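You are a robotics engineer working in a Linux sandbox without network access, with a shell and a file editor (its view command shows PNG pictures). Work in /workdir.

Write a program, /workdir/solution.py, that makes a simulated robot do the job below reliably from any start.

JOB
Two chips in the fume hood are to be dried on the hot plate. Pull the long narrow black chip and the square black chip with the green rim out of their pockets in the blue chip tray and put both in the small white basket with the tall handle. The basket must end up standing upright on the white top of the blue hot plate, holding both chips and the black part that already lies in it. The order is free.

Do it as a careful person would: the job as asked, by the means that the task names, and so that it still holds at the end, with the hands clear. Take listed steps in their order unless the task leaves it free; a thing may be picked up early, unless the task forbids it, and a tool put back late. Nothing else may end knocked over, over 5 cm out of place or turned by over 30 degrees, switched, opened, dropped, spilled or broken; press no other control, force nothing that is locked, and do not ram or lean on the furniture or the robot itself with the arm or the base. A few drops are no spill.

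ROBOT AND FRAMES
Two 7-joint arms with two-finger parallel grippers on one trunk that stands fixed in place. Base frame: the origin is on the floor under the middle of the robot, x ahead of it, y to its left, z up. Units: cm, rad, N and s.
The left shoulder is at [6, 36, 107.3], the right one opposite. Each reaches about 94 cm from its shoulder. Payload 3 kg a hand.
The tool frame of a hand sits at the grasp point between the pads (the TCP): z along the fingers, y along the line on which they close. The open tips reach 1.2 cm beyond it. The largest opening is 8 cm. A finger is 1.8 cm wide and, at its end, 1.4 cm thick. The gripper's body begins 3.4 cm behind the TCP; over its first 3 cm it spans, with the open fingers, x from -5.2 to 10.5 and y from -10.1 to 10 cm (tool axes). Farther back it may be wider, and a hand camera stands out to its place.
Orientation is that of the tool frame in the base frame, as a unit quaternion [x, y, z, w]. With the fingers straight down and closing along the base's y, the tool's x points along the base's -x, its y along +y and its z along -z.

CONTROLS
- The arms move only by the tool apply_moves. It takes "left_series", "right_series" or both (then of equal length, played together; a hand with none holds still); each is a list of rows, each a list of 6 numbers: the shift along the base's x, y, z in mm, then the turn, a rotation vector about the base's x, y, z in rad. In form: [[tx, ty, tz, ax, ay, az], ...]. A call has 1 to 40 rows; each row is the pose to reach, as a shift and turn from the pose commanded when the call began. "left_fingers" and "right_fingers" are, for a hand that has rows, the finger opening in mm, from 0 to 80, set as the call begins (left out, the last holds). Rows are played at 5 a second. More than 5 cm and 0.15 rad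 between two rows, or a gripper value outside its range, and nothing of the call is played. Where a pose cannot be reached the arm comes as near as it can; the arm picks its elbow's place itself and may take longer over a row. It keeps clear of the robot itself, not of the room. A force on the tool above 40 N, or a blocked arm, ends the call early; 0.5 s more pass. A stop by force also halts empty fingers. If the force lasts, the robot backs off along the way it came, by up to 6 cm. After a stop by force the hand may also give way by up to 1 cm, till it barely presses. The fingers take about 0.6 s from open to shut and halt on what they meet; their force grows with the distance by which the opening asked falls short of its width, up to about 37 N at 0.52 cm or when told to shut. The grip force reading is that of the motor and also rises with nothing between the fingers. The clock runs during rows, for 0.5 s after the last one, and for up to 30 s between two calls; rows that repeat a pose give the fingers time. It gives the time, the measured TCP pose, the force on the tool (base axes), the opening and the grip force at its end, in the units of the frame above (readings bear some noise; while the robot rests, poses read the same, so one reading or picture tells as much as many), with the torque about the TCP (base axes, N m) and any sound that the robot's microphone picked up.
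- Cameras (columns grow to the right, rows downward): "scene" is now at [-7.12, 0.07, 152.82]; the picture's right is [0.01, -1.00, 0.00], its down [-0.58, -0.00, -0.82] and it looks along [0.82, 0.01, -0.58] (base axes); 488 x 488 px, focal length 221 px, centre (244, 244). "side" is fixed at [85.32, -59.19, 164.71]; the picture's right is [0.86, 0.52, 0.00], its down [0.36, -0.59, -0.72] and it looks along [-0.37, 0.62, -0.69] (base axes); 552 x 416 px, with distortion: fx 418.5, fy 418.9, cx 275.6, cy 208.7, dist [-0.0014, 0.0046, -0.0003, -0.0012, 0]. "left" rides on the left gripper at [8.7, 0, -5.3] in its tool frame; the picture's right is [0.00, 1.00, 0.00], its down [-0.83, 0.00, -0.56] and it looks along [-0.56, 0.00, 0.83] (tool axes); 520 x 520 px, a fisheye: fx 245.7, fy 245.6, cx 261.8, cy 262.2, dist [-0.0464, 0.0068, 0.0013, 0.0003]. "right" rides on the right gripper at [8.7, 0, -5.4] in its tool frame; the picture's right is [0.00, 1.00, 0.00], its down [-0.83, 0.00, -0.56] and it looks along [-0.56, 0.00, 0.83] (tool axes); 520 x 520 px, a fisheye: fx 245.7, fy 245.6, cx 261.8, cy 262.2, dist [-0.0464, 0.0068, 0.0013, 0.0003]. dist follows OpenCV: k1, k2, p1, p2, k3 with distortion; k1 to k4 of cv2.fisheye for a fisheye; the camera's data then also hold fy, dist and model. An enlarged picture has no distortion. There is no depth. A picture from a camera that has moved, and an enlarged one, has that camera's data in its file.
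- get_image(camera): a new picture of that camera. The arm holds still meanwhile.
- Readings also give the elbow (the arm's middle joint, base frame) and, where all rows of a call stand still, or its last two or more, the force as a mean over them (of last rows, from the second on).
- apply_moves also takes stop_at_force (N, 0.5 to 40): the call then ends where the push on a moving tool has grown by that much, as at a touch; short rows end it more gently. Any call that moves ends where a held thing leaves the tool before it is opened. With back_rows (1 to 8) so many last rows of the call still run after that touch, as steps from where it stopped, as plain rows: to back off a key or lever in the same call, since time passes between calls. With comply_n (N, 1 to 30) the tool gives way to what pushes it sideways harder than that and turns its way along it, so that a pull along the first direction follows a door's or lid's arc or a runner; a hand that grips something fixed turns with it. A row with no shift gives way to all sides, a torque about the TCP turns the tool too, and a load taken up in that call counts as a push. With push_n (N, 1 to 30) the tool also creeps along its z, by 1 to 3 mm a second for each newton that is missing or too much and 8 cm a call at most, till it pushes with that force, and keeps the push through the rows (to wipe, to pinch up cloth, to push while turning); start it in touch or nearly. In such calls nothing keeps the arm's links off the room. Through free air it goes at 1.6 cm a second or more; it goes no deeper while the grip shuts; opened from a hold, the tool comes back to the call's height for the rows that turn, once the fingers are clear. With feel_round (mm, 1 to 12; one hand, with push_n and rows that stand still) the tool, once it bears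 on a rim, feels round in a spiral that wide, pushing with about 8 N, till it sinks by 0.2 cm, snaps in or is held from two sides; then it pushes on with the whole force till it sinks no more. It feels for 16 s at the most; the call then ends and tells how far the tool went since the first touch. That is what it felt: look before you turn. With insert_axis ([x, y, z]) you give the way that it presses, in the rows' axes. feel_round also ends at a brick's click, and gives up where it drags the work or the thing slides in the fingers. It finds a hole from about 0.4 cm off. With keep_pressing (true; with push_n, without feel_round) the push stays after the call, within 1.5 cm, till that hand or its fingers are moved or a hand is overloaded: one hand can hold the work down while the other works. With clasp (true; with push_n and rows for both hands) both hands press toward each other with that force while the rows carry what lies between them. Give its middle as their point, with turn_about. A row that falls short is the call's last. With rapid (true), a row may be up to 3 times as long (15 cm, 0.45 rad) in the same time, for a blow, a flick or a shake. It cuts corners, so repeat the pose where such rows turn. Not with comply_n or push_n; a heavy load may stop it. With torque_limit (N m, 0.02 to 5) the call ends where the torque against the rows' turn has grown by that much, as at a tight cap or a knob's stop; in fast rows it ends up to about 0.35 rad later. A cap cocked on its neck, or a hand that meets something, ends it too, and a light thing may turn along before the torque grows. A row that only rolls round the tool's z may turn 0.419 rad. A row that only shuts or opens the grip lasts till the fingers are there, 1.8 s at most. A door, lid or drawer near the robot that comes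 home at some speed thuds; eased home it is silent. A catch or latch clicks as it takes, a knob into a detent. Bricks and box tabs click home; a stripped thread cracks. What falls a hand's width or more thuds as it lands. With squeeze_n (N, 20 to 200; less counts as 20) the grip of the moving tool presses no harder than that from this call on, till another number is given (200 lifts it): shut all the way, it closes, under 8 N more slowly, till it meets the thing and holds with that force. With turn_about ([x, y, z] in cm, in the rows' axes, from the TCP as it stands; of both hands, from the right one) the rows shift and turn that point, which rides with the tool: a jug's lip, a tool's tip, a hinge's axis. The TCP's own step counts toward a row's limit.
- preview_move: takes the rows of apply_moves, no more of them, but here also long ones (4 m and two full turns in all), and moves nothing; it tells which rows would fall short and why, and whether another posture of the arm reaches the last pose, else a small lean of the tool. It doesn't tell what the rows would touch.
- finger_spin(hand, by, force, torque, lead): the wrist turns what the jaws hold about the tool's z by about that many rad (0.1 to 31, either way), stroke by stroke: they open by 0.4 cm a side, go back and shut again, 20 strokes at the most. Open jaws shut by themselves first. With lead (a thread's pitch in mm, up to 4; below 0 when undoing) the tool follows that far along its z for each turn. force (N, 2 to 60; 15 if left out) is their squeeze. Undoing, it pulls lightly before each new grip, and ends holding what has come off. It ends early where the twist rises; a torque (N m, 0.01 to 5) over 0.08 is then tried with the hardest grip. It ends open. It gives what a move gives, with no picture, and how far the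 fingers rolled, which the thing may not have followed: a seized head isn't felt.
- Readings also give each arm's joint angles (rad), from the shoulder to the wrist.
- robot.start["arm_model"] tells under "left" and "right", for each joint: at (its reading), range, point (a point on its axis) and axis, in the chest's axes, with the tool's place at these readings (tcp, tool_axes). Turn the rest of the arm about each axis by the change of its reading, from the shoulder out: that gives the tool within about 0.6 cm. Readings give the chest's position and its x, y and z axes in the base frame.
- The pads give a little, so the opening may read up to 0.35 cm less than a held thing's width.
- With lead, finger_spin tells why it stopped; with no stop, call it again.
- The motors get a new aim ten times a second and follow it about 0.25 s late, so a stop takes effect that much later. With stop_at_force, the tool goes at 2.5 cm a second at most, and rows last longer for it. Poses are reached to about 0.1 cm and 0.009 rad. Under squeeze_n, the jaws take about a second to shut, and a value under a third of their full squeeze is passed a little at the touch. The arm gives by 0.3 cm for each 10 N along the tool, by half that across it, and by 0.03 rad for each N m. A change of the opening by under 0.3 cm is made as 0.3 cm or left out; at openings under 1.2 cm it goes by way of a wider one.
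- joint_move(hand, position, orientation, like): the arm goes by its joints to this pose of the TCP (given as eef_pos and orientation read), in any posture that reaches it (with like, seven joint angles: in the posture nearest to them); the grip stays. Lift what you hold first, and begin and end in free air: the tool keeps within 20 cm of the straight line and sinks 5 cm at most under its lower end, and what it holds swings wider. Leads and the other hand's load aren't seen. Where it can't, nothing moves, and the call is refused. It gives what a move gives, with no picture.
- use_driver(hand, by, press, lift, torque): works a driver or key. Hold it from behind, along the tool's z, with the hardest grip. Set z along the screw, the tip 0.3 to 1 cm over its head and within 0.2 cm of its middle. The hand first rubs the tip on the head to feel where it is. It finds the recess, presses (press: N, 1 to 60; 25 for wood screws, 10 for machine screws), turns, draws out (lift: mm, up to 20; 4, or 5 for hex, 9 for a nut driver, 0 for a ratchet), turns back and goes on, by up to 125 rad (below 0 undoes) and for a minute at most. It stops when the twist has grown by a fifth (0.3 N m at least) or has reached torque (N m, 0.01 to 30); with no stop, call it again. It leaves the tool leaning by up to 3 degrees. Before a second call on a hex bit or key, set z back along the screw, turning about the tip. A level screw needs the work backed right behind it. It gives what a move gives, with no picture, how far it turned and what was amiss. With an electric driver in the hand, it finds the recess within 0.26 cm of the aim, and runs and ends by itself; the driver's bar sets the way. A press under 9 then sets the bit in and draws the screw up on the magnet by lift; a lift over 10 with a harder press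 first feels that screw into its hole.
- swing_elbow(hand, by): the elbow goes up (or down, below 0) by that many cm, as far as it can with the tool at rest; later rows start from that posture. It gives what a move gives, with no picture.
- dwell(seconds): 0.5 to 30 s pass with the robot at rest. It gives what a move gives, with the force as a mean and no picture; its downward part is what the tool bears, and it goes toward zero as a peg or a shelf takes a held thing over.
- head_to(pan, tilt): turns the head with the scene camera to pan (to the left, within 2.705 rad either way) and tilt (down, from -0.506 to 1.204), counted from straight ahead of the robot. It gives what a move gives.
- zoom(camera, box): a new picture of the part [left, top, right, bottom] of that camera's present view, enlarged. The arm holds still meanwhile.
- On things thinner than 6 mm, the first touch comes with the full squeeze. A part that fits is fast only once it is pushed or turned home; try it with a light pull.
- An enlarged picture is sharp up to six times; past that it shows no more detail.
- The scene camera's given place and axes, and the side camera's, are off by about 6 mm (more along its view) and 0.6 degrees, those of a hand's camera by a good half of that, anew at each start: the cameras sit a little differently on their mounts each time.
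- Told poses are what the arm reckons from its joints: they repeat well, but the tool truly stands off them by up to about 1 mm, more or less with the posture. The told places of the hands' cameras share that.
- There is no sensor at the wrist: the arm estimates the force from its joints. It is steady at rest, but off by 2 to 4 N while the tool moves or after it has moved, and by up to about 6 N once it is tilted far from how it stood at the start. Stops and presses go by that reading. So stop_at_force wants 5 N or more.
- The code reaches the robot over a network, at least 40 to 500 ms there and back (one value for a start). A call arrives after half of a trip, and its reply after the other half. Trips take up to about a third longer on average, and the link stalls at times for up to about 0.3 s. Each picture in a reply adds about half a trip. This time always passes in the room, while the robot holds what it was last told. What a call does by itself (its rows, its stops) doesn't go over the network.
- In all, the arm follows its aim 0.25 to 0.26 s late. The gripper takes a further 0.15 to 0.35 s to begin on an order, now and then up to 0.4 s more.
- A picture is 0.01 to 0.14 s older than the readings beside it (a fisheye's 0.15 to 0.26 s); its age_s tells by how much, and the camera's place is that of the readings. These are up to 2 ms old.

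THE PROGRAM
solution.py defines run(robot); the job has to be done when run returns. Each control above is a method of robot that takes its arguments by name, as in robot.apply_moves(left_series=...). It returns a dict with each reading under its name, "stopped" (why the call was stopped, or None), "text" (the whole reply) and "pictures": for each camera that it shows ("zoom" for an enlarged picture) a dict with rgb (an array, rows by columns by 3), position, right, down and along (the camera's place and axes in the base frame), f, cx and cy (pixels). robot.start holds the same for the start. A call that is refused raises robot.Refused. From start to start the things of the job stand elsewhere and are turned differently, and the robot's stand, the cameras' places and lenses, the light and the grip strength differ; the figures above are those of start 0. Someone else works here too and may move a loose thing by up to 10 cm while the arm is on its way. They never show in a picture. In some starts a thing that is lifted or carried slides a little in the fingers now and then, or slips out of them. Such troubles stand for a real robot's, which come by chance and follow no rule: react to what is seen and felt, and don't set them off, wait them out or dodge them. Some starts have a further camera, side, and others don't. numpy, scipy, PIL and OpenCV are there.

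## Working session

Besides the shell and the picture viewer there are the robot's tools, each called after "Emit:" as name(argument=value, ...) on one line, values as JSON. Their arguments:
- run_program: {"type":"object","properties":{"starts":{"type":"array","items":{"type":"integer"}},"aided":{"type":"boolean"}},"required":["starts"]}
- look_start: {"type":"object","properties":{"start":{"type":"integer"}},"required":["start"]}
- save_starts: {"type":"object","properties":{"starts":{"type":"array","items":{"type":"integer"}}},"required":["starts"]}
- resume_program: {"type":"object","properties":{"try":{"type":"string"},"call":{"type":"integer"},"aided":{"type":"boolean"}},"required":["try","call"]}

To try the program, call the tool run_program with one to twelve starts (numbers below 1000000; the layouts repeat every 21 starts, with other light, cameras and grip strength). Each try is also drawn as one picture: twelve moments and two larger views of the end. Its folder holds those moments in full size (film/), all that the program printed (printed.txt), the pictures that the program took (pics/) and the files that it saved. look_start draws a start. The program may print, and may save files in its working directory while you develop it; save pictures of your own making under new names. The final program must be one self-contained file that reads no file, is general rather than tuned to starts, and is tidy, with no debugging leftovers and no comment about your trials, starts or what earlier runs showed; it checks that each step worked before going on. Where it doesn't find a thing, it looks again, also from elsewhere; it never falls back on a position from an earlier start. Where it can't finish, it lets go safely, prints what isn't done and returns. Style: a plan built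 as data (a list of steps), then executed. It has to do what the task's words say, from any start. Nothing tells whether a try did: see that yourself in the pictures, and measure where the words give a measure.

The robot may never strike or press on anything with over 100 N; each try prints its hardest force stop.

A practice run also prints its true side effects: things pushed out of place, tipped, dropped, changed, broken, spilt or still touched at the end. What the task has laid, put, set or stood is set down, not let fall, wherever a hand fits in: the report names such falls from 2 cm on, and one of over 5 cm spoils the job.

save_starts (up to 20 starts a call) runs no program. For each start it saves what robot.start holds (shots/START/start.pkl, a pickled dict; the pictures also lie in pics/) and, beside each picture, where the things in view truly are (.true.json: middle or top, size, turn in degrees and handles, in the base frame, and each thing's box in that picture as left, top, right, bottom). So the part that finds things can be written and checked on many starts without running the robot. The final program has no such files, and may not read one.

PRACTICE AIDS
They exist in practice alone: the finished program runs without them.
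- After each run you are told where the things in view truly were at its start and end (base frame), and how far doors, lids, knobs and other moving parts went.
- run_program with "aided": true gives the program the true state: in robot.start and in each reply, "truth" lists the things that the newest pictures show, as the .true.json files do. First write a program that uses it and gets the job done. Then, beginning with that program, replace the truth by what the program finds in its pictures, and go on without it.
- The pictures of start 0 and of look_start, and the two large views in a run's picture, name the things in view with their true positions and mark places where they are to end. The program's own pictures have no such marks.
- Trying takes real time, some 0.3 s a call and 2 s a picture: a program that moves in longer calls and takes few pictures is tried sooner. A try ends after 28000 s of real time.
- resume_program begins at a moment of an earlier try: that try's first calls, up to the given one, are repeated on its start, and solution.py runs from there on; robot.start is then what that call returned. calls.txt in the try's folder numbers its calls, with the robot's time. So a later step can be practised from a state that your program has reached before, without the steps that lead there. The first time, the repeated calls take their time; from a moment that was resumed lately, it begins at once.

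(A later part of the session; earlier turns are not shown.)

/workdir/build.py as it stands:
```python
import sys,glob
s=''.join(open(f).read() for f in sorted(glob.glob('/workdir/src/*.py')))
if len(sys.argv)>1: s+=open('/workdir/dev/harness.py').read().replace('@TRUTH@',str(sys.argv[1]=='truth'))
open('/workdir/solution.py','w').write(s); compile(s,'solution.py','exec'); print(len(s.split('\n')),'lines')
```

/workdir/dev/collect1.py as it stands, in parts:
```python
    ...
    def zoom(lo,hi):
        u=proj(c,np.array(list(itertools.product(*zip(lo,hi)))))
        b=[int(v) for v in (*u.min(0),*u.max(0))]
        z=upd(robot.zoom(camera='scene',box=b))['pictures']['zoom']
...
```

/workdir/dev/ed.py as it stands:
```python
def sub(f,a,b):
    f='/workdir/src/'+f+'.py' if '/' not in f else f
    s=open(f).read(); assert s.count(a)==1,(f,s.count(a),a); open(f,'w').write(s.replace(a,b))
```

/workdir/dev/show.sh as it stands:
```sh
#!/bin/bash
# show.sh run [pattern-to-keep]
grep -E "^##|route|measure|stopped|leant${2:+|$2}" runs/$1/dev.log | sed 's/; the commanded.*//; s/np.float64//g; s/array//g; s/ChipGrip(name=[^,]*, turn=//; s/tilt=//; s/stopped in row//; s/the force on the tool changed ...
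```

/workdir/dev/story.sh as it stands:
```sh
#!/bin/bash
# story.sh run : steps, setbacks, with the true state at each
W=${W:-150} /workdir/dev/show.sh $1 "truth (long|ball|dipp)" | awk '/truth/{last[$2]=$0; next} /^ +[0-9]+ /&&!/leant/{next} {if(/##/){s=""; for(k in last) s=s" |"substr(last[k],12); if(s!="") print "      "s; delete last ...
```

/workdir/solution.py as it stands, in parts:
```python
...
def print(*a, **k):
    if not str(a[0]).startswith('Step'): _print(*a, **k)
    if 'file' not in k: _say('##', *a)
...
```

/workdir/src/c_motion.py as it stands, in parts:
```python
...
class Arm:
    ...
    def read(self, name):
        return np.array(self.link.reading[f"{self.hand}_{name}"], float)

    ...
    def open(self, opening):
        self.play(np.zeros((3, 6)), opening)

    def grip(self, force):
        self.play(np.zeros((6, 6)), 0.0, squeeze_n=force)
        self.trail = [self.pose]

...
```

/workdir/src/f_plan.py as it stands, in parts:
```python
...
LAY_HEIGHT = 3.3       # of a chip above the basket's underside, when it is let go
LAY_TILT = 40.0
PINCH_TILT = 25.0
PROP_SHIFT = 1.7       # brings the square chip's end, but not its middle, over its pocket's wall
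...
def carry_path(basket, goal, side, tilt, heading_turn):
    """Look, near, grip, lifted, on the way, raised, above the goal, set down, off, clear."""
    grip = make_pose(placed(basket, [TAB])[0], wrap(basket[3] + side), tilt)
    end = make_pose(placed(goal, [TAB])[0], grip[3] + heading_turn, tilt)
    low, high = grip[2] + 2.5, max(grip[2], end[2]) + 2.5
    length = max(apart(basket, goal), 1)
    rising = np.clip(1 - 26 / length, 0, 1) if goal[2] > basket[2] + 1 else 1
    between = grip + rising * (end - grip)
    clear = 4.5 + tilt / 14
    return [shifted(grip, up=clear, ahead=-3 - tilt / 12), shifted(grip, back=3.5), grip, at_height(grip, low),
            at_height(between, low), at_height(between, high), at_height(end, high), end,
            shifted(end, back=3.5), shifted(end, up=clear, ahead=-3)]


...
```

```bash
cd /workdir && W=220 dev/story.sh 032_start5009 | tail -8; cat > dev/probe.py <<'E'
def run(robot):
    s = robot.start
    for h in ('right',):
        print({k: v for k, v in s.items() if k.startswith(h)})
    seen = {}
    for cam in ('side', 'right'):
        try:
            r = robot.get_image(camera=cam)
            seen.update({t['name']: t for t in r['truth']})
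        except robot.Refused as e: print(e)
    r = robot.zoom(camera='scene', box=[170, 190, 370, 330]); seen.update({t['name']: t for t in r['truth']})
    for n, t in seen.items():
        if n in ('dipping basket', 'chip tray'): print(n, t['centre'], t['yaw'], t['tilt'], t['foot_top_z'])
E
cp dev/probe.py solution.py
```

```text
 measure left basket found [ 52.5 -32. 87.5 162.75] ERR [-0.1 0.17 -0.25]
 | sq [52.3, -32.0, 90.3] -38.0 tilt 0 | lg [51.9, -31.7, 89.7] 142.0 tilt 1
> stand the basket on the hot plate
 route right (([65.05, 12.25, 97. , 13.5 ]), 90, 50, (30.0)) m 0.90
 measure right basket found [ 52.58 -32.25 87.5 -16.11] ERR [-0.03 -0.08 0.89]
 measure right basket found [ 52.55 -32.13 87.5 -16.5 ] ERR [-0.05 0.04 0.5 ]
 | bk [65.1, 12.3, 104.7] 14.0 tilt 0 | sq [64.7, 12.4, 99.8] -8.0 tilt 0 | lg [64.2, 12.4, 99.2] 172.0 tilt 0
## Done: the basket stands on the hot plate with both chips.
```

Emit:
resume_program(try="031_start5009", call=170, aided=true)

```text
start 5009: the program ran to its end; ended at 268 s after 3 calls; force stops 0; side effects: hood2 basket is still touched; picture: runs/033_start5009/film.png
truly, at the start (base frame, cm): long chip middle [53.1, -15.9, 88.5], turned 172.0 degrees; dipping basket middle [68.6, -33.8, 95.2], turned -165.0 degrees; ball grid chip middle [52.5, -21.0, 88.1], turned -90.0 degrees; blue hot plate top top [65.0, 12.0, 97.0], turned -90.0 degrees; blue hot plate heat dial middle [51.7, 5.6, 92.2], turned to 0.0 degrees (shut 0.0, open 240.0); blue hot plate power switch middle [52.2, 19.4, 92.5], turned to -13.0 degrees (shut -13.0, open 13.0); chip tray middle [55.0, -16.0, 87.8], turned -90.0 degrees
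truly, at the end (base frame, cm): long chip middle [52.8, -31.9, 89.8], turned 140.0 degrees; dipping basket middle [52.7, -32.2, 95.3], turned -17.0 degrees; ball grid chip middle [53.0, -31.9, 90.4], turned -41.0 degrees; blue hot plate top top [65.0, 12.0, 97.0], turned -90.0 degrees; power module middle [52.9, -32.1, 88.7], turned -20.0 degrees; blue hot plate plug middle [39.8, 52.4, 103.0], turned -90.0 degrees; chip tray middle [55.3, -16.1, 87.8], turned -90.0 degrees; beaker middle [75.0, -58.0, 92.3], turned -90.0 degrees; blue hot plate cord middle [49.0, 38.3, 89.6]; blue hot plate heat dial middle [51.7, 5.6, 92.2], turned to 0.0 degrees (shut 0.0, open 240.0); conical flask middle [93.0, -45.0, 94.5], turned -90.0 degrees; beaker middle [61.0, -72.0, 91.1], turned -60.0 degrees; blue hot plate power switch middle [52.2, 19.4, 92.5], turned to -13.0 degrees (shut -13.0, open 13.0)
truly, parts that move: blue hot plate heat dial turns from 0 (shut) to 240 (open) degrees: 0 at the start, 0 to 0 on the way, 0 at the end; blue hot plate power switch turns from -13 (shut) to 13 (open) degrees: -13 at the start, -13 to -13 on the way, -13 at the end; first fume hood nitrogen valve turns from 0 (shut) to 90 (open) degrees: 0 at the start, 0 to 0 on the way, 0 at the end
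{'right_eef_pos': [55.64, -32.97, 103.87], 'right_orientation': [-0.539, 0.728, 0.251, 0.34], 'right_wrist_force': [-3.3, 1.9, -0.4], 'right_wrist_torque': [-0.17, -0.37, 0.0], 'right_gripper_width': 0.73, 'right_grasp_force': 27.9, 'right_joint angles': [-1.808, 0.96, 1.703, 2.477, -0.159, 0.637, -1.274], 'right_elbow': [8.0, -62.5, 126.31], "right joints allow a turn about the tool's z of": [4.014, -2.967]}
dipping basket [52.7, -32.2, 95.3] -17.0 1 [87.5, 103.2]
chip tray [55.3, -16.1, 87.8] -90.0 0 [87.5, 88.2]
```

Emit:
resume_program(try="031_start5009", call=171, aided=true)

```text
start 5009: the program ran to its end; ended at 271 s after 3 calls; force stops 0; side effects: hood2 basket is still touched; picture: runs/034_start5009/film.png
truly, at the start (base frame, cm): long chip middle [53.1, -15.9, 88.5], turned 172.0 degrees; dipping basket middle [68.6, -33.8, 95.2], turned -165.0 degrees; ball grid chip middle [52.5, -21.0, 88.1], turned -90.0 degrees; blue hot plate top top [65.0, 12.0, 97.0], turned -90.0 degrees; blue hot plate heat dial middle [51.7, 5.6, 92.2], turned to 0.0 degrees (shut 0.0, open 240.0); blue hot plate power switch middle [52.2, 19.4, 92.5], turned to -13.0 degrees (shut -13.0, open 13.0); chip tray middle [55.0, -16.0, 87.8], turned -90.0 degrees
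truly, at the end (base frame, cm): long chip middle [57.8, -12.4, 90.7], turned 153.0 degrees; dipping basket middle [57.9, -12.7, 96.2], turned -6.0 degrees; ball grid chip middle [57.8, -12.6, 91.3], turned -28.0 degrees; blue hot plate top top [65.0, 12.0, 97.0], turned -90.0 degrees; power module middle [57.9, -12.6, 89.6], turned -8.0 degrees; chip tray middle [55.3, -16.1, 87.8], turned -90.0 degrees; blue hot plate plug middle [39.8, 52.4, 103.0], turned -90.0 degrees; blue hot plate heat dial middle [51.7, 5.6, 92.2], turned to 0.0 degrees (shut 0.0, open 240.0); blue hot plate middle [64.0, 12.0, 92.2], turned -90.0 degrees; blue hot plate power switch middle [52.2, 19.4, 92.5], turned to -13.0 degrees (shut -13.0, open 13.0); blue hot plate cord middle [49.0, 38.3, 89.6]
truly, parts that move: blue hot plate heat dial turns from 0 (shut) to 240 (open) degrees: 0 at the start, 0 to 0 on the way, 0 at the end; blue hot plate power switch turns from -13 (shut) to 13 (open) degrees: -13 at the start, -13 to -13 on the way, -13 at the end
{'right_eef_pos': [61.09, -12.97, 104.01], 'right_orientation': [-0.609, 0.672, 0.286, 0.31], 'right_wrist_force': [0.2, -0.5, -0.2], 'right_wrist_torque': [-0.13, -0.23, 0.28], 'right_gripper_width': 0.75, 'right_grasp_force': 27.9, 'right_joint angles': [-1.148, 0.881, 1.517, 2.22, -0.101, 0.534, -1.206], 'right_elbow': [23.6, -55.1, 127.01], "right joints allow a turn about the tool's z of": [4.014, -2.967]}
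dipping basket [57.9, -12.7, 96.2] -6.0 0 [88.4, 104.0]
chip tray [55.3, -16.1, 87.8] -90.0 0 [87.5, 88.2]
```

```bash
cd /workdir/runs && ls 033_start5009/pics 034_start5009/pics | tr '\n' ' ' && python3 - <<'E'
from PIL import Image, ImageDraw
import glob
W=Image.new('RGB',(1500,840))
for j,r in enumerate(('033_start5009','034_start5009')):
    fs=[sorted(glob.glob(f'{r}/pics/*_{c}.png'))[-1] for c in ('side','right','zoom')]
    for i,f in enumerate(fs):
        a=Image.open(f).convert('RGB'); a.thumbnail((500,420)); W.paste(a,(500*i,420*j))
W.save('/tmp/s.png')
E
```

```text
033_start5009/pics: 204_side.json 204_side.png 205_right.json 205_right.png 206_zoom.json 206_zoom.png  034_start5009/pics: 206_side.json 206_side.png 207_right.json 207_right.png 208_zoom.json 208_zoom.png 
```

View /tmp/s.png

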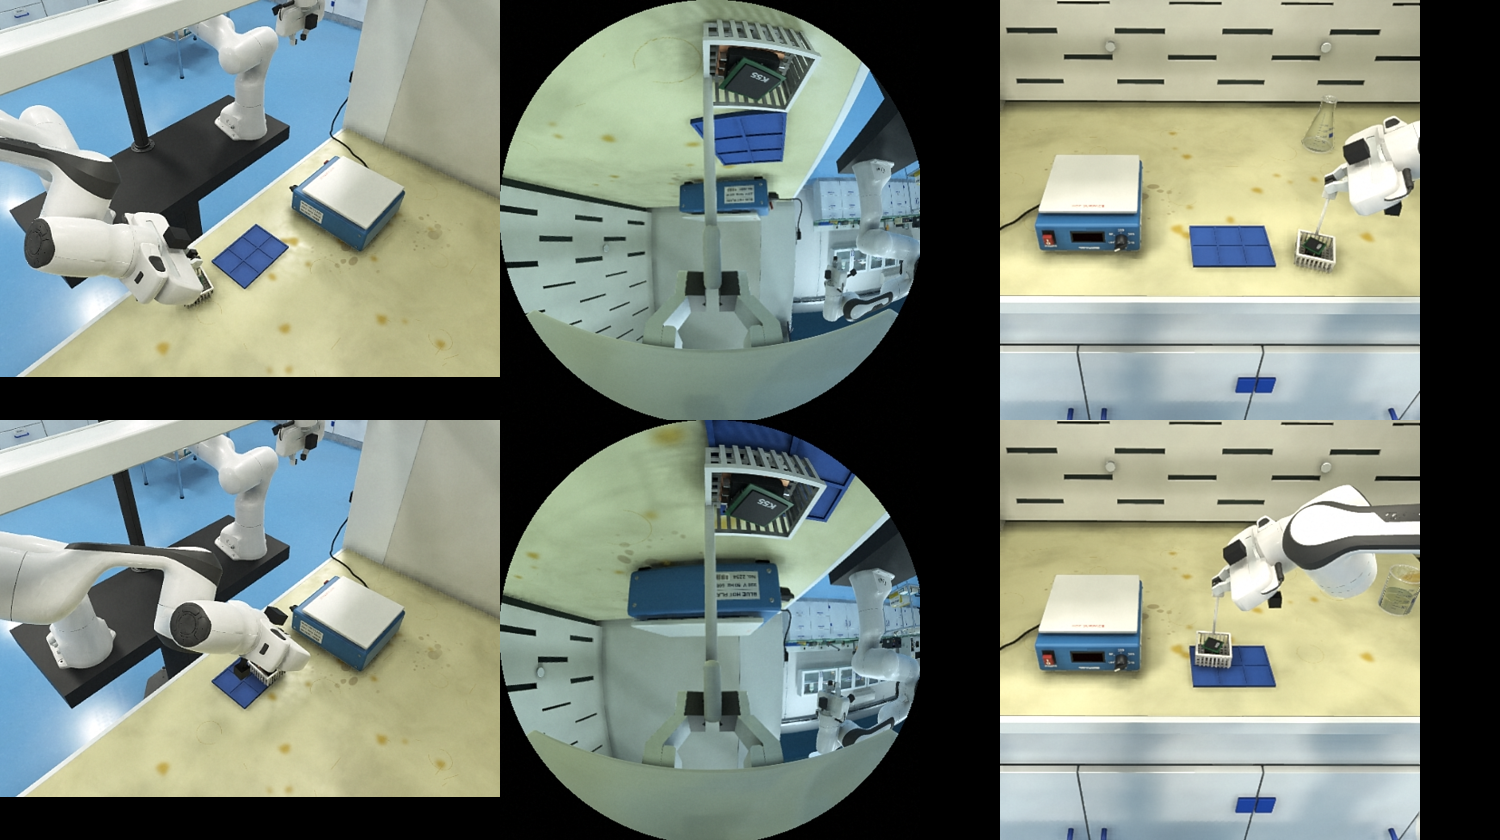

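```bash
cd /workdir && cat > dev/hang.py <<'E'
import glob,re,sys,numpy as np
n=0
for f in sorted(glob.glob('/workdir/runs/*/dev.log')):
    if f.split('/')[-2][:3]<sys.argv[1]: continue
    b=None; seq=[]; out=[]
    for l in open(f):
        m=re.match(r'\s+truth dipping basket \[(.*)\] (\S+) tilt (\S+)',l)
        if m: b=np.array(m[1].split(','),float); t=m[3]
        m=re.match(r'  (\d+) apply (\w) t=(\S+) \[(.*?)\] F \[.*?\] w (\S+) g (\S+)',l)
        if m:
            p=np.array(m[4].split(','),float); w=float(m[5]); g=float(m[6])
            if g>8 and w>0.5 and b is not None and p[2]>100 and np.hypot(*(p-b)[:2])<9 and (w<1.0 or 2.1<w<2.5): seq.append((int(m[1]),round(p[2]-b[2]-6.2,1),t,w,g))
            elif seq: out.append(seq); seq=[]
    for s in out:
        n+=1
        d=[x[1] for x in s]
        if max(d)>0.45 or max(float(x[2]) for x in s)>4: print(f.split('/')[-2],'w',s[0][3],'g',s[0][4],' '.join('%d:%.1f/%s'%x[:3] for x in s))
print(n,'carries')
E
python3 dev/hang.py 015
```

```text
017_start43 w 0.77 g 28.4 134:0.5/0 135:0.5/0 137:0.4/0 138:0.4/0 139:0.4/0 141:0.4/0 142:0.4/0 143:0.4/0 144:0.4/0 145:0.3/0
018_start45 w 2.38 g 27.9 39:0.4/0 40:0.4/0 42:0.5/1 43:0.4/1 44:0.4/1 45:0.4/1 47:0.5/0 48:0.4/0 49:0.4/0 50:0.4/0 51:0.4/0
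018_start45 w 2.38 g 27.9 103:0.3/0 104:2.5/0 106:2.5/1 107:2.4/1 108:2.5/1 110:2.4/0 111:2.4/0 112:2.4/0
018_start45 w 0.77 g 27.9 168:0.3/0 169:0.3/1 171:0.8/0 172:0.8/0 173:0.9/0 175:0.8/0 176:0.8/0 177:0.8/0
018_start45 w 0.77 g 28.1 301:0.3/0 302:0.6/1 304:0.7/1 305:0.7/1 306:0.6/1 308:0.7/1 309:0.7/1 310:0.7/1 311:0.7/1
018_start52 w 2.38 g 25.0 155:0.3/0 156:2.9/0
020_start59 w 0.73 g 34.2 314:-0.1/0 315:0.7/1 316:0.8/1 317:0.7/0 318:0.8/0 319:0.7/1 320:0.7/1 321:0.7/1
024_start64 w 0.77 g 22.9 237:-0.1/0 238:-0.1/0 239:1.7/1 241:1.7/1 242:1.7/1 243:1.8/1 244:1.7/1 245:1.7/1
024_start68 w 0.76 g 25.9 201:-0.1/0 202:-0.0/1 203:1.1/1 205:1.2/1 206:1.2/1 207:1.1/1 208:1.1/1 209:1.1/1
024_start73 w 0.72 g 39.9 257:0.0/0 258:1.8/1 259:1.7/0 261:1.8/0 262:1.8/0 263:1.7/0 264:1.8/0 265:1.8/0
026_start100 w 0.78 g 26.1 189:-0.1/0 190:-0.1/0 191:1.7/1 192:1.7/1 193:1.7/1 194:1.7/1 195:1.7/1 196:1.7/1
026_start100 w 2.29 g 25.9 446:2.5/0 447:2.4/0 448:2.5/0 449:2.5/0 450:2.5/0 451:2.5/0 452:2.5/0
026_start104 w 0.74 g 34.0 197:-0.4/6 198:-0.4/6 199:-0.4/6 201:-0.4/6 202:-0.3/6 203:-0.3/6 204:-0.3/6 205:-0.3/6 206:-0.3/6 207:-0.3/6 208:-0.3/6
030_start203 w 0.77 g 23.0 175:-0.1/0 176:1.7/1 177:1.7/1 179:1.7/1 180:1.7/0 181:1.7/0 182:1.7/0 183:1.7/0
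030_start59 w 0.77 g 34.4 135:-0.1/0 136:1.4/0 137:2.5/0
030_start73 w 0.76 g 40.0 170:-0.0/0 171:1.5/1 172:1.4/1 174:1.5/1 175:1.5/1 176:1.5/1 177:1.5/1 178:1.5/1
030_start74 w 2.37 g 22.9 48:-0.2/0 49:-0.1/1 50:2.5/1 51:2.6/0 52:2.6/0 53:2.6/0 54:2.3/0 55:2.2/0 56:2.2/0 57:2.3/0
030_start74 w 0.76 g 22.8 164:-0.0/0 165:0.7/0 166:0.7/0 168:0.7/0 169:0.7/0 170:0.7/0 171:0.8/0 172:0.7/0
98 carries
```

```bash
cd /workdir && python3 - <<'E'
exec(open('dev/ed.py').read())
sub('src/f_plan.py','''LAY_TILT = 40.0
''','''CARRY_HEIGHT = 4.0     # keeps the basket clear even if it slides to the top of its handle
LAY_TILT = 40.0
''')
sub('src/f_plan.py','''    low, high = grip[2] + 2.5, max(grip[2], end[2]) + 2.5
''','''    low, high = grip[2] + CARRY_HEIGHT, max(grip[2], end[2]) + CARRY_HEIGHT
''')
E
cat /tmp/a.txt /tmp/b.txt | grep -o "ready [0-9.]*" | tr '\n' ' '; echo; cat /tmp/a.txt /tmp/b.txt | grep ready | cut -c1-60 > /tmp/old.txt
cd dev && (timeout 560 python3 t3.py 0 1 2 3 4 5 6 7 8 9 10 > /tmp/a.txt 2>&1 & timeout 560 python3 t3.py 11 12 13 14 15 16 17 18 19 20 > /tmp/b.txt 2>&1; wait);  cat /tmp/a.txt /tmp/b.txt | grep -o "ready [0-9.]*" | tr '\n' ' '; grep -c "NO PASS" /tmp/a.txt /tmp/b.txt; cat /tmp/a.txt /tmp/b.txt | grep ready | cut -c1-60 | paste /tmp/old.txt - | sed 's/\[[0-9]* n[^\t]*//g; s/  */ /g'
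```

```text
ready 1.00 ready 0.42 ready 0.62 ready 0.90 ready 0.65 ready 0.00 ready 0.57 ready 0.36 ready 0.84 ready 0.35 ready 0.00 ready 0.72 ready 0.61 ready 0.07 ready 0.70 ready 0.90 ready 1.00 ready 0.00 ready 0.53 ready 0.00 ready 0.93 ready 0.00 ready 0.70 ready 0.57 ready 0.96 ready 0.75 ready 0.45 
ready 0.96 ready 0.42 ready 0.62 ready 0.90 ready 0.65 ready 0.00 ready 0.69 ready 0.35 ready 0.84 ready 0.35 ready 0.00 ready 0.54 ready 0.61 ready 0.07 ready 0.56 ready 0.81 ready 1.00 ready 0.00 ready 0.56 ready 0.00 ready 0.93 ready 0.00 ready 0.70 ready 0.57 ready 0.96 ready 0.57 ready 0.45 /tmp/a.txt:0
/tmp/b.txt:0
 r [ 70. 22. 97. -19.] 90 50 0.0 1.00 	 r [ 70. 22. 97. -19.] 90 50 0.0 0.96 
 l [ 65. 22. 97. -151.] 90 50 0.0 0.42 	 l [ 65. 22. 97. -151.] 90 50 0.0 0.42 
 r [ 60. 12. 97. -68.] 180 50 30.0 1.00 	 r [ 60. 12. 97. -68.] 180 50 30.0 1.00 
 r [ 70. 7. 97. -94.] 180 50 30.0 0.90 	 r [ 70. 7. 97. -94.] 180 50 30.0 0.90 
 r [ 70. 22. 97. -108.] 180 35 0.0 1.00 	 r [ 70. 22. 97. -108.] 180 35 0.0 1.00 
 ready 0.00 restand r [ 55. -28. 88. -15.] 180 35 130.0 0	 ready 0.00 restand r [ 63. -24. 88. -34.] 180 35 111.0 0
 r [60. 17. 97. 15.] 90 50 30.0 0.57 	 r [60. 17. 97. 26.] 90 50 60.0 0.70 
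 r [60. 22. 97. 8.] 90 50 0.0 0.36 	 r [60. 22. 97. 38.] 0 50 30.0 0.35 
 r [60. 22. 97. 91.] 0 35 60.0 1.00 	 r [60. 22. 97. 91.] 0 35 60.0 1.00 
 r [ 60. 17. 97. -28.] 0 50 30.0 0.35 	 r [ 60. 17. 97. -28.] 0 50 30.0 0.35 
 ready 0.00 restand l [ 70. 2. 88. -34.] 90 50 144.0 0.	 ready 0.00 restand r [ 52. -18. 88. -109.] 180 35 69.
 r [ 65. 27. 97. -34.] 90 50 0.0 0.72 	 r [ 65. 27. 97. -79.] 180 50 30.0 0.54 
 r [ 80. 2. 97. 185.] 270 50 60.0 0.61 	 r [ 80. 2. 97. 185.] 270 50 60.0 0.61 
 ready 0.07 restand r [ 52. -33. 88. -18.] 180 35 147.0 1	 ready 0.07 restand r [ 52. -33. 88. -18.] 180 35 147.0 1
 r [65. 12. 97. 12.] 90 50 30.0 0.75 	 r [65. 12. 97. 12.] 90 50 30.0 0.56 
 r [ 70. 22. 97. -20.] 90 50 0.0 0.90 	 r [ 70. 22. 97. -20.] 90 50 0.0 0.81 
 r [70. 17. 97. 71.] 0 50 60.0 1.00 	 r [70. 17. 97. 71.] 0 50 60.0 1.00 
 ready 0.00 restand l [65. -1. 88. 35.] 180 20 -99.0 0.73 	 ready 0.00 restand l [65. -1. 88. 35.] 180 20 -99.0 0.62 
 r [ 60. 32. 97. -25.] 90 50 -60.0 0.53 	 r [ 60. 32. 97. -25.] 90 50 -60.0 0.56 
 ready 0.00 restand r [ 65. -13. 88. 11.] 90 0 179.0 0.7	 ready 0.00 restand r [ 65. -13. 88. 11.] 90 0 179.0 0.7
 r [60. 12. 97. 11.] 90 50 0.0 1.00 	 r [60. 12. 97. 11.] 90 50 0.0 1.00 
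 ready 0.00 restand r [ 62. -18. 88. 9.] 270 20 -84.0 1	 ready 0.00 restand r [ 62. -18. 88. 9.] 270 20 -84.0 1
 l [75. 27. 97. 39.] 270 50 30.0 0.70 	 l [75. 27. 97. 39.] 270 50 30.0 0.70 
 r [60. 17. 97. 23.] 90 50 0.0 1.00 	 r [60. 17. 97. 23.] 90 50 0.0 1.00 
 r [60. 22. 97. -2.] 90 50 30.0 1.00 	 r [60. 22. 97. -2.] 90 50 30.0 1.00 
 r [ 60. 17. 97. -75.] 180 50 60.0 0.75 	 r [ 60. 17. 97. -75.] 180 50 60.0 0.57 
 r [ 75. 12. 97. -10.] 90 50 0.0 0.82 	 r [ 75. 12. 97. -40.] 90 35 -30.0 0.60 
```

```bash
cd /workdir && python3 build.py log
```

```text
1497 lines
```

Emit:
run_program(starts=[5012,5013,5014,5015,5016,5017,5018,5019,5020,5024,5028,5009], aided=true)

```text
start 5012: the program ran to its end; ended at 417 s after 228 calls; force stops 0; side effects: none; picture: runs/035_start5012/film.png
truly, at the start (base frame, cm): long chip middle [51.8, 8.0, 88.5], turned 72.0 degrees; dipping basket middle [73.5, -20.0, 95.2], turned 133.0 degrees; ball grid chip middle [47.5, -1.0, 88.1], turned -90.0 degrees; blue hot plate top top [60.0, 32.0, 97.0], turned -90.0 degrees; blue hot plate heat dial middle [46.7, 25.6, 92.2], turned to 0.0 degrees (shut 0.0, open 240.0)
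truly, at the end (base frame, cm): long chip middle [59.2, 31.9, 99.2], turned -7.0 degrees; dipping basket middle [59.8, 31.9, 104.7], turned -6.0 degrees; ball grid chip middle [59.2, 31.9, 99.8], turned -97.0 degrees; blue hot plate top top [60.0, 32.0, 97.0], turned -90.0 degrees; blue hot plate power switch middle [47.2, 39.4, 92.5], turned to -13.0 degrees (shut -13.0, open 13.0); blue hot plate plug middle [34.8, 72.4, 103.0], turned -90.0 degrees; blue hot plate cord middle [44.0, 58.3, 89.6]; blue hot plate heat dial middle [46.7, 25.6, 92.2], turned to 0.0 degrees (shut 0.0, open 240.0); second fume hood right socket flap middle [34.5, -79.4, 103.0], turned to 0.0 degrees (shut 0.0, open 120.0); power module middle [59.7, 31.9, 98.1], turned -6.0 degrees; beaker middle [56.0, -52.0, 91.1], turned -60.0 degrees; blue hot plate middle [59.0, 32.0, 92.2], turned -90.0 degrees
truly, parts that move: blue hot plate heat dial turns from 0 (shut) to 240 (open) degrees: 0 at the start, 0 to 0 on the way, 0 at the end; blue hot plate power switch turns from -13 (shut) to 13 (open) degrees: -13 at the start, -13 to -13 on the way, -13 at the end; second fume hood right socket flap turns from 0 (shut) to 120 (open) degrees: 0 at the start, 0 to 0 on the way, 0 at the end; third fume hood left upper socket flap turns from 0 (shut) to 120 (open) degrees: 0 at the start, 0 to 0 on the way, 0 at the end
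Setback: the right arm was stopped on its way: stopped (right hand): the arm was blocked (hand on something outside); the commanded pose is now the measured one
Setback: what the right hand held has slipped out
Done: the basket stands on the hot plate with both chips.

start 5013: the program ran to its end; ended at 325 s after 187 calls; force stops 0; side effects: none; picture: runs/035_start5013/film.png
truly, at the start (base frame, cm): long chip middle [50.9, -14.2, 88.6], turned -136.0 degrees; dipping basket middle [82.4, -25.2, 95.2], turned -168.0 degrees; ball grid chip middle [47.5, -21.0, 88.1], turned -90.0 degrees; blue hot plate top top [60.0, 12.0, 97.0], turned -90.0 degrees; chip tray middle [50.0, -16.0, 87.8], turned -90.0 degrees; blue hot plate heat dial middle [46.7, 5.6, 92.2], turned to 0.0 degrees (shut 0.0, open 240.0); second fume hood sash middle [42.6, -23.5, 177.8], slid to 55.0 (shut 0.0, open 55.0)
truly, at the end (base frame, cm): long chip middle [60.3, 12.1, 99.2], turned 170.0 degrees; dipping basket middle [60.4, 12.2, 104.7], turned 10.0 degrees; ball grid chip middle [60.3, 12.1, 99.8], turned 9.0 degrees; blue hot plate top top [60.0, 12.0, 97.0], turned -90.0 degrees; blue hot plate plug middle [34.8, 52.4, 103.0], turned -90.0 degrees; blue hot plate cord middle [44.0, 38.3, 89.6]; blue hot plate power switch middle [47.2, 19.4, 92.5], turned to -13.0 degrees (shut -13.0, open 13.0)
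truly, parts that move: blue hot plate heat dial turns from 0 (shut) to 240 (open) degrees: 0 at the start, 0 to 0 on the way, 0 at the end; second fume hood sash slides from 0 (shut) to 550 (open) mm: 550 at the start, 550 to 550 on the way, 550 at the end; first fume hood nitrogen valve turns from 0 (shut) to 90 (open) degrees: 0 at the start, 0 to 0 on the way, 0 at the end; blue hot plate power switch turns from -13 (shut) to 13 (open) degrees: -13 at the start, -13 to -13 on the way, -13 at the end
Done: the basket stands on the hot plate with both chips.

start 5014: the program ran to its end; ended at 340 s after 222 calls; force stops 0; side effects: none; picture: runs/035_start5014/film.png
truly, at the start (base frame, cm): long chip middle [64.0, -2.0, 88.5], turned -42.0 degrees; dipping basket middle [86.3, -25.6, 95.2], turned 93.0 degrees; ball grid chip middle [62.5, -6.0, 88.1], turned -90.0 degrees; blue hot plate top top [75.0, 27.0, 97.0], turned -90.0 degrees; blue hot plate heat dial middle [61.7, 20.6, 92.2], turned to 0.0 degrees (shut 0.0, open 240.0); blue hot plate power switch middle [62.2, 34.4, 92.5], turned to -13.0 degrees (shut -13.0, open 13.0)
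truly, at the end (base frame, cm): long chip middle [74.4, 27.3, 99.2], turned 52.0 degrees; dipping basket middle [73.9, 27.1, 104.7], turned 36.0 degrees; ball grid chip middle [74.1, 27.2, 99.8], turned -53.0 degrees; blue hot plate top top [75.0, 27.0, 97.0], turned -90.0 degrees; blue hot plate plug middle [49.8, 67.4, 103.0], turned -90.0 degrees
truly, parts that move: blue hot plate heat dial turns from 0 (shut) to 240 (open) degrees: 0 at the start, 0 to 0 on the way, 0 at the end; blue hot plate power switch turns from -13 (shut) to 13 (open) degrees: -13 at the start, -13 to -13 on the way, -13 at the end; second fume hood right socket flap turns from 0 (shut) to 120 (open) degrees: 0 at the start, 0 to 0 on the way, 0 at the end
Setback: what the left hand held has slipped out
Done: the basket stands on the hot plate with both chips.

start 5015: the program ran to its end; ended at 293 s after 181 calls; force stops 0; side effects: none; picture: runs/035_start5015/film.png
truly, at the start (base frame, cm): long chip middle [54.2, -9.9, 88.5], turned 82.0 degrees; dipping basket middle [69.4, -18.6, 95.2], turned 23.0 degrees; ball grid chip middle [47.5, -16.0, 88.1], turned -90.0 degrees; blue hot plate top top [60.0, 17.0, 97.0], turned -90.0 degrees; second fume hood sash middle [42.6, -18.5, 177.8], slid to 55.0 (shut 0.0, open 55.0)
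truly, at the end (base frame, cm): long chip middle [59.3, 16.4, 99.2], turned -177.0 degrees; dipping basket middle [60.0, 16.5, 104.7], turned 23.0 degrees; ball grid chip middle [59.6, 16.4, 99.8], turned 2.0 degrees; blue hot plate top top [60.0, 17.0, 97.0], turned -90.0 degrees; blue hot plate plug middle [34.8, 57.4, 103.0], turned -90.0 degrees; blue hot plate cord middle [44.0, 43.3, 89.6]; blue hot plate power switch middle [47.2, 24.4, 92.5], turned to -13.0 degrees (shut -13.0, open 13.0)
truly, parts that move: second fume hood sash slides from 0 (shut) to 550 (open) mm: 550 at the start, 550 to 550 on the way, 550 at the end; first fume hood nitrogen valve turns from 0 (shut) to 90 (open) degrees: 0 at the start, 0 to 0 on the way, 0 at the end; blue hot plate power switch turns from -13 (shut) to 13 (open) degrees: -13 at the start, -13 to -13 on the way, -13 at the end; blue hot plate heat dial turns from 0 (shut) to 240 (open) degrees: 0 at the start, 0 to 0 on the way, 0 at the end
Setback: what the left hand held has slipped out
Done: the basket stands on the hot plate with both chips.

start 5016: the program ran to its end; ended at 282 s after 189 calls; force stops 0; side effects: none; picture: runs/035_start5016/film.png
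truly, at the start (base frame, cm): long chip middle [50.3, -6.8, 88.6], turned -116.0 degrees; dipping basket middle [72.8, -19.0, 95.2], turned -32.0 degrees; ball grid chip middle [47.5, -11.0, 88.1], turned -90.0 degrees; blue hot plate top top [60.0, 22.0, 97.0], turned -90.0 degrees; blue hot plate heat dial middle [46.7, 15.6, 92.2], turned to 0.0 degrees (shut 0.0, open 240.0); blue hot plate power switch middle [47.2, 29.4, 92.5], turned to -13.0 degrees (shut -13.0, open 13.0)
truly, at the end (base frame, cm): long chip middle [59.5, 21.4, 99.2], turned 163.0 degrees; dipping basket middle [60.2, 21.1, 104.7], turned -2.0 degrees; ball grid chip middle [60.0, 21.2, 99.8], turned -22.0 degrees; blue hot plate top top [60.0, 22.0, 97.0], turned -90.0 degrees; blue hot plate cord middle [44.0, 48.3, 89.6]; blue hot plate power switch middle [47.2, 29.4, 92.5], turned to -13.0 degrees (shut -13.0, open 13.0); blue hot plate heat dial middle [46.7, 15.6, 92.2], turned to 0.0 degrees (shut 0.0, open 240.0)
truly, parts that move: blue hot plate heat dial turns from 0 (shut) to 240 (open) degrees: 0 at the start, 0 to 0 on the way, 0 at the end; blue hot plate power switch turns from -13 (shut) to 13 (open) degrees: -13 at the start, -13 to -13 on the way, -13 at the end
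Setback: what the left hand held has slipped out
Done: the basket stands on the hot plate with both chips.

start 5017: the program ran to its end; ended at 233 s after 154 calls; force stops 0; side effects: none; picture: runs/035_start5017/film.png
truly, at the start (base frame, cm): long chip middle [51.9, -9.5, 88.5], turned -46.0 degrees; dipping basket middle [55.5, -35.3, 95.2], turned -135.0 degrees; ball grid chip middle [47.5, -16.0, 88.1], turned -90.0 degrees; blue hot plate top top [60.0, 17.0, 97.0], turned -90.0 degrees; second fume hood sash middle [42.7, -18.5, 177.8], slid to 55.0 (shut 0.0, open 55.0)
truly, at the end (base frame, cm): long chip middle [58.8, 17.1, 99.2], turned -45.0 degrees; dipping basket middle [59.4, 17.1, 104.7], turned -75.0 degrees; ball grid chip middle [59.3, 17.2, 99.8], turned -33.0 degrees; blue hot plate top top [60.0, 17.0, 97.0], turned -90.0 degrees; blue hot plate plug middle [34.8, 57.4, 103.0], turned -90.0 degrees; blue hot plate cord middle [44.0, 43.3, 89.6]; blue hot plate power switch middle [47.2, 24.4, 92.5], turned to -13.0 degrees (shut -13.0, open 13.0)
truly, parts that move: second fume hood sash slides from 0 (shut) to 550 (open) mm: 550 at the start, 550 to 550 on the way, 550 at the end; first fume hood nitrogen valve turns from 0 (shut) to 90 (open) degrees: 0 at the start, 0 to 0 on the way, 0 at the end; blue hot plate power switch turns from -13 (shut) to 13 (open) degrees: -13 at the start, -13 to -13 on the way, -13 at the end; blue hot plate heat dial turns from 0 (shut) to 240 (open) degrees: 0 at the start, 0 to 0 on the way, 0 at the end; second fume hood right socket flap turns from 0 (shut) to 120 (open) degrees: 0 at the start, 0 to 0 on the way, 0 at the end; first fume hood water valve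 turns from 0 (shut) to 90 (open) degrees: 0 at the start, 0 to 0 on the way, 0 at the end; second fume hood socket switch turns from -13 (shut) to 13 (open) degrees: 13 at the start, 13 to 13 on the way, 13 at the end
Done: the basket stands on the hot plate with both chips.

start 5018: the program ran to its end; ended at 294 s after 152 calls; force stops 0; side effects: none; picture: runs/035_start5018/film.png
truly, at the start (base frame, cm): long chip middle [67.8, -21.7, 88.3], turned 0.0 degrees; dipping basket middle [64.6, -31.6, 95.2], turned -10.0 degrees; ball grid chip middle [62.5, -21.0, 88.1], turned -90.0 degrees; blue hot plate top top [75.0, 12.0, 97.0], turned -90.0 degrees; blue hot plate heat dial middle [61.7, 5.6, 92.2], turned to 0.0 degrees (shut 0.0, open 240.0); blue hot plate power switch middle [62.2, 19.4, 92.5], turned to -13.0 degrees (shut -13.0, open 13.0)
truly, at the end (base frame, cm): long chip middle [74.9, 11.8, 99.2], turned 64.0 degrees; dipping basket middle [75.0, 12.0, 104.7], turned -11.0 degrees; ball grid chip middle [74.5, 12.1, 99.8], turned -31.0 degrees; blue hot plate top top [75.0, 12.0, 97.0], turned -90.0 degrees; blue hot plate plug middle [49.8, 52.4, 103.0], turned -90.0 degrees; first fume hood nitrogen valve middle [49.8, 65.6, 118.0], turned to 0.0 degrees (shut 0.0, open 90.0); first fume hood water valve middle [49.8, 65.6, 127.0], turned to 0.0 degrees (shut 0.0, open 90.0); blue hot plate cord middle [59.0, 38.3, 89.6]
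truly, parts that move: blue hot plate heat dial turns from 0 (shut) to 240 (open) degrees: 0 at the start, 0 to 0 on the way, 0 at the end; blue hot plate power switch turns from -13 (shut) to 13 (open) degrees: -13 at the start, -13 to -13 on the way, -13 at the end; first fume hood nitrogen valve turns from 0 (shut) to 90 (open) degrees: 0 at the start, 0 to 0 on the way, 0 at the end; first fume hood water valve turns from 0 (shut) to 90 (open) degrees: 0 at the start, 0 to 0 on the way, 0 at the end
Done: the basket stands on the hot plate with both chips.

start 5019: the program ran to its end; ended at 240 s after 159 calls; force stops 0; side effects: none; picture: runs/035_start5019/film.png
truly, at the start (base frame, cm): long chip middle [62.7, -7.2, 88.5], turned -35.0 degrees; dipping basket middle [65.6, -30.6, 95.2], turned -19.0 degrees; ball grid chip middle [57.5, -11.0, 88.1], turned -90.0 degrees; blue hot plate top top [70.0, 22.0, 97.0], turned -90.0 degrees; blue hot plate heat dial middle [56.7, 15.6, 92.2], turned to 0.0 degrees (shut 0.0, open 240.0); blue hot plate power switch middle [57.2, 29.4, 92.5], turned to -13.0 degrees (shut -13.0, open 13.0)
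truly, at the end (base frame, cm): long chip middle [70.8, 21.8, 99.2], turned -148.0 degrees; dipping basket middle [69.9, 22.5, 104.7], turned -19.0 degrees; ball grid chip middle [69.1, 23.3, 99.5], turned 153.0 degrees; blue hot plate top top [70.0, 22.0, 97.0], turned -90.0 degrees; blue hot plate cord middle [54.0, 48.3, 89.6]; blue hot plate power switch middle [57.2, 29.4, 92.5], turned to -13.0 degrees (shut -13.0, open 13.0)
truly, parts that move: blue hot plate heat dial turns from 0 (shut) to 240 (open) degrees: 0 at the start, 0 to 0 on the way, 0 at the end; blue hot plate power switch turns from -13 (shut) to 13 (open) degrees: -13 at the start, -13 to -13 on the way, -13 at the end
Setback: what the right hand held has slipped out
Done: the basket stands on the hot plate with both chips.

start 5020: the program ran to its end; ended at 222 s after 159 calls; force stops 0; side effects: none; picture: runs/035_start5020/film.png
truly, at the start (base frame, cm): long chip middle [51.5, -3.6, 88.6], turned -11.0 degrees; dipping basket middle [59.2, -21.5, 95.2], turned -151.0 degrees; ball grid chip middle [52.5, -11.0, 88.1], turned -90.0 degrees; blue hot plate top top [65.0, 22.0, 97.0], turned -90.0 degrees; blue hot plate heat dial middle [51.7, 15.6, 92.2], turned to 0.0 degrees (shut 0.0, open 240.0); blue hot plate power switch middle [52.2, 29.4, 92.5], turned to -13.0 degrees (shut -13.0, open 13.0)
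truly, at the end (base frame, cm): long chip middle [64.4, 22.4, 99.2], turned -97.0 degrees; dipping basket middle [64.1, 22.1, 104.7], turned -119.0 degrees; ball grid chip middle [64.1, 22.1, 99.8], turned -100.0 degrees; blue hot plate top top [65.0, 22.0, 97.0], turned -90.0 degrees; blue hot plate cord middle [49.0, 48.3, 89.6]; blue hot plate power switch middle [52.2, 29.4, 92.5], turned to -13.0 degrees (shut -13.0, open 13.0)
truly, parts that move: blue hot plate heat dial turns from 0 (shut) to 240 (open) degrees: 0 at the start, 0 to 0 on the way, 0 at the end; blue hot plate power switch turns from -13 (shut) to 13 (open) degrees: -13 at the start, -13 to -13 on the way, -13 at the end; first fume hood nitrogen valve turns from 0 (shut) to 90 (open) degrees: 0 at the start, 0 to 0 on the way, 0 at the end; first fume hood water valve turns from 0 (shut) to 90 (open) degrees: 0 at the start, 0 to 0 on the way, 0 at the end
Done: the basket stands on the hot plate with both chips.

start 5024: the program ran to its end; ended at 1917 s after 1055 calls; force stops 0; side effects: none; picture: runs/035_start5024/film.png
truly, at the start (base frame, cm): long chip middle [53.0, -7.4, 88.5], turned -90.0 degrees; dipping basket middle [73.2, -37.0, 95.2], turned -145.0 degrees; ball grid chip middle [47.5, -16.0, 88.1], turned -90.0 degrees; blue hot plate top top [60.0, 17.0, 97.0], turned -90.0 degrees; second fume hood sash middle [42.7, -18.5, 177.8], slid to 55.0 (shut 0.0, open 55.0)
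truly, at the end (base frame, cm): long chip middle [54.5, -5.9, 88.5], turned -105.0 degrees; dipping basket middle [73.2, -37.0, 95.2], turned -145.0 degrees; ball grid chip middle [48.0, -2.4, 88.1], turned 85.0 degrees; blue hot plate top top [60.0, 17.0, 97.0], turned -90.0 degrees; blue hot plate plug middle [34.8, 57.4, 103.0], turned -90.0 degrees; blue hot plate cord middle [44.0, 43.3, 89.6]; first fume hood water valve middle [34.8, 70.6, 127.0], turned to 0.0 degrees (shut 0.0, open 90.0); blue hot plate power switch middle [47.2, 24.4, 92.5], turned to -13.0 degrees (shut -13.0, open 13.0); second fume hood socket switch middle [34.0, 57.4, 152.5], turned to 13.0 degrees (shut -13.0, open 13.0)
truly, parts that move: second fume hood sash slides from 0 (shut) to 550 (open) mm: 550 at the start, 550 to 550 on the way, 550 at the end; second fume hood socket switch turns from -13 (shut) to 13 (open) degrees: 13 at the start, 13 to 13 on the way, 13 at the end; first fume hood nitrogen valve turns from 0 (shut) to 90 (open) degrees: 0 at the start, 0 to 0 on the way, 0 at the end; first fume hood water valve turns from 0 (shut) to 90 (open) degrees: 0 at the start, 0 to 0 on the way, 0 at the end; blue hot plate power switch turns from -13 (shut) to 13 (open) degrees: -13 at the start, -13 to -13 on the way, -13 at the end; blue hot plate heat dial turns from 0 (shut) to 240 (open) degrees: 0 at the start, 0 to 0 on the way, 0 at the end; second fume hood nitrogen valve turns from 0 (shut) to 90 (open) degrees: 0 at the start, 0 to 0 on the way, 0 at the end; second fume hood right socket flap turns from 0 (shut) to 120 (open) degrees: 0 at the start, 0 to 0 on the way, 0 at the end
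Setback: joint_move was refused: it found no way there; nothing moved
Setback: the left arm finds no free way
Setback: joint_move was refused: it found no way there; nothing moved
Setback: the basket is not where it was
Setback: the basket is not where it was
Setback: the basket is not where it was
Setback: the basket is not where it was
Setback: the basket is not where it was
Setback: the basket is not where it was
Setback: the basket is not where it was
Setback: the basket is not where it was
Setback: the basket is not where it was
Setback: the basket is not where it was
Setback: the basket is not where it was
Setback: the basket is not where it was
Setback: the basket is not where it was
Setback: what the right hand held has slipped out
Setback: the fingers do not hold the square chip
Setback: the fingers do not hold the square chip
Setback: what the right hand held has slipped out
Setback: the basket is not where it was
Setback: the basket is not where it was
Setback: the basket is not where it was
Setback: the basket is not where it was
Setback: the basket is not where it was
Setback: the basket is not where it was
Setback: the basket is not where it was
Setback: the basket is not where it was
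Setback: the basket is not where it was
Setback: neither arm has a free way for this
Setback: neither arm has a free way for this
Setback: neither arm has a free way for this
Setback: the basket is not where it was
Setback: the basket is not where it was
Setback: the basket is not where it was
Setback: the basket is not where it was
Setback: the basket is not where it was
Setback: the basket is not where it was
Setback: the basket is not where it was
Setback: the basket is not where it was
Setback: the basket is not where it was
Setback: the basket is not where it was
Not done: lay the long chip in the basket; lay the square chip in the basket; stand the basket on the hot plate

start 5028: the program ran to its end; ended at 377 s after 209 calls; force stops 1, the hardest at 40 N; side effects: none; picture: runs/035_start5028/film.png
truly, at the start (base frame, cm): long chip middle [57.3, -7.2, 88.3], turned -160.0 degrees; dipping basket middle [70.3, -26.8, 95.2], turned -178.0 degrees; ball grid chip middle [52.5, -6.0, 88.1], turned -90.0 degrees; blue hot plate top top [65.0, 27.0, 97.0], turned -90.0 degrees; blue hot plate heat dial middle [51.7, 20.6, 92.2], turned to 0.0 degrees (shut 0.0, open 240.0)
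truly, at the end (base frame, cm): long chip middle [64.6, 26.1, 99.2], turned 144.0 degrees; dipping basket middle [64.7, 26.1, 104.7], turned -35.0 degrees; ball grid chip middle [64.6, 26.1, 99.8], turned -35.0 degrees; blue hot plate top top [65.0, 27.0, 97.0], turned -90.0 degrees; blue hot plate power switch middle [52.2, 34.4, 92.5], turned to -13.0 degrees (shut -13.0, open 13.0); blue hot plate cord middle [49.0, 53.3, 89.6]; blue hot plate heat dial middle [51.7, 20.6, 92.2], turned to 0.0 degrees (shut 0.0, open 240.0)
truly, parts that move: blue hot plate heat dial turns from 0 (shut) to 240 (open) degrees: 0 at the start, 0 to 0 on the way, 0 at the end; blue hot plate power switch turns from -13 (shut) to 13 (open) degrees: -13 at the start, -13 to -13 on the way, -13 at the end; second fume hood right socket flap turns from 0 (shut) to 120 (open) degrees: 0 at the start, 0 to 0 on the way, 0 at the end
Setback: the fingers do not hold the square chip
Done: the basket stands on the hot plate with both chips.

start 5009: the program ran to its end; ended at 343 s after 211 calls; force stops 0; side effects: none; picture: runs/035_start5009/film.png
truly, at the start (base frame, cm): long chip middle [53.1, -15.9, 88.5], turned 172.0 degrees; dipping basket middle [68.6, -33.8, 95.2], turned -165.0 degrees; ball grid chip middle [52.5, -21.0, 88.1], turned -90.0 degrees; blue hot plate top top [65.0, 12.0, 97.0], turned -90.0 degrees; blue hot plate heat dial middle [51.7, 5.6, 92.2], turned to 0.0 degrees (shut 0.0, open 240.0); blue hot plate power switch middle [52.2, 19.4, 92.5], turned to -13.0 degrees (shut -13.0, open 13.0); chip tray middle [55.0, -16.0, 87.8], turned -90.0 degrees
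truly, at the end (base frame, cm): long chip middle [64.9, 13.2, 99.2], turned -179.0 degrees; dipping basket middle [65.0, 12.5, 104.7], turned 26.0 degrees; ball grid chip middle [64.9, 10.5, 98.7], turned 25.0 degrees; blue hot plate top top [65.0, 12.0, 97.0], turned -90.0 degrees; blue hot plate plug middle [39.8, 52.4, 103.0], turned -90.0 degrees; blue hot plate cord middle [49.0, 38.3, 89.6]; blue hot plate power switch middle [52.2, 19.4, 92.5], turned to -13.0 degrees (shut -13.0, open 13.0)
truly, parts that move: blue hot plate heat dial turns from 0 (shut) to 240 (open) degrees: 0 at the start, 0 to 0 on the way, 0 at the end; blue hot plate power switch turns from -13 (shut) to 13 (open) degrees: -13 at the start, -13 to -13 on the way, -13 at the end; first fume hood nitrogen valve turns from 0 (shut) to 90 (open) degrees: 0 at the start, 0 to 0 on the way, 0 at the end
Setback: what the right hand held has slipped out
Done: the basket stands on the hot plate with both chips.
```

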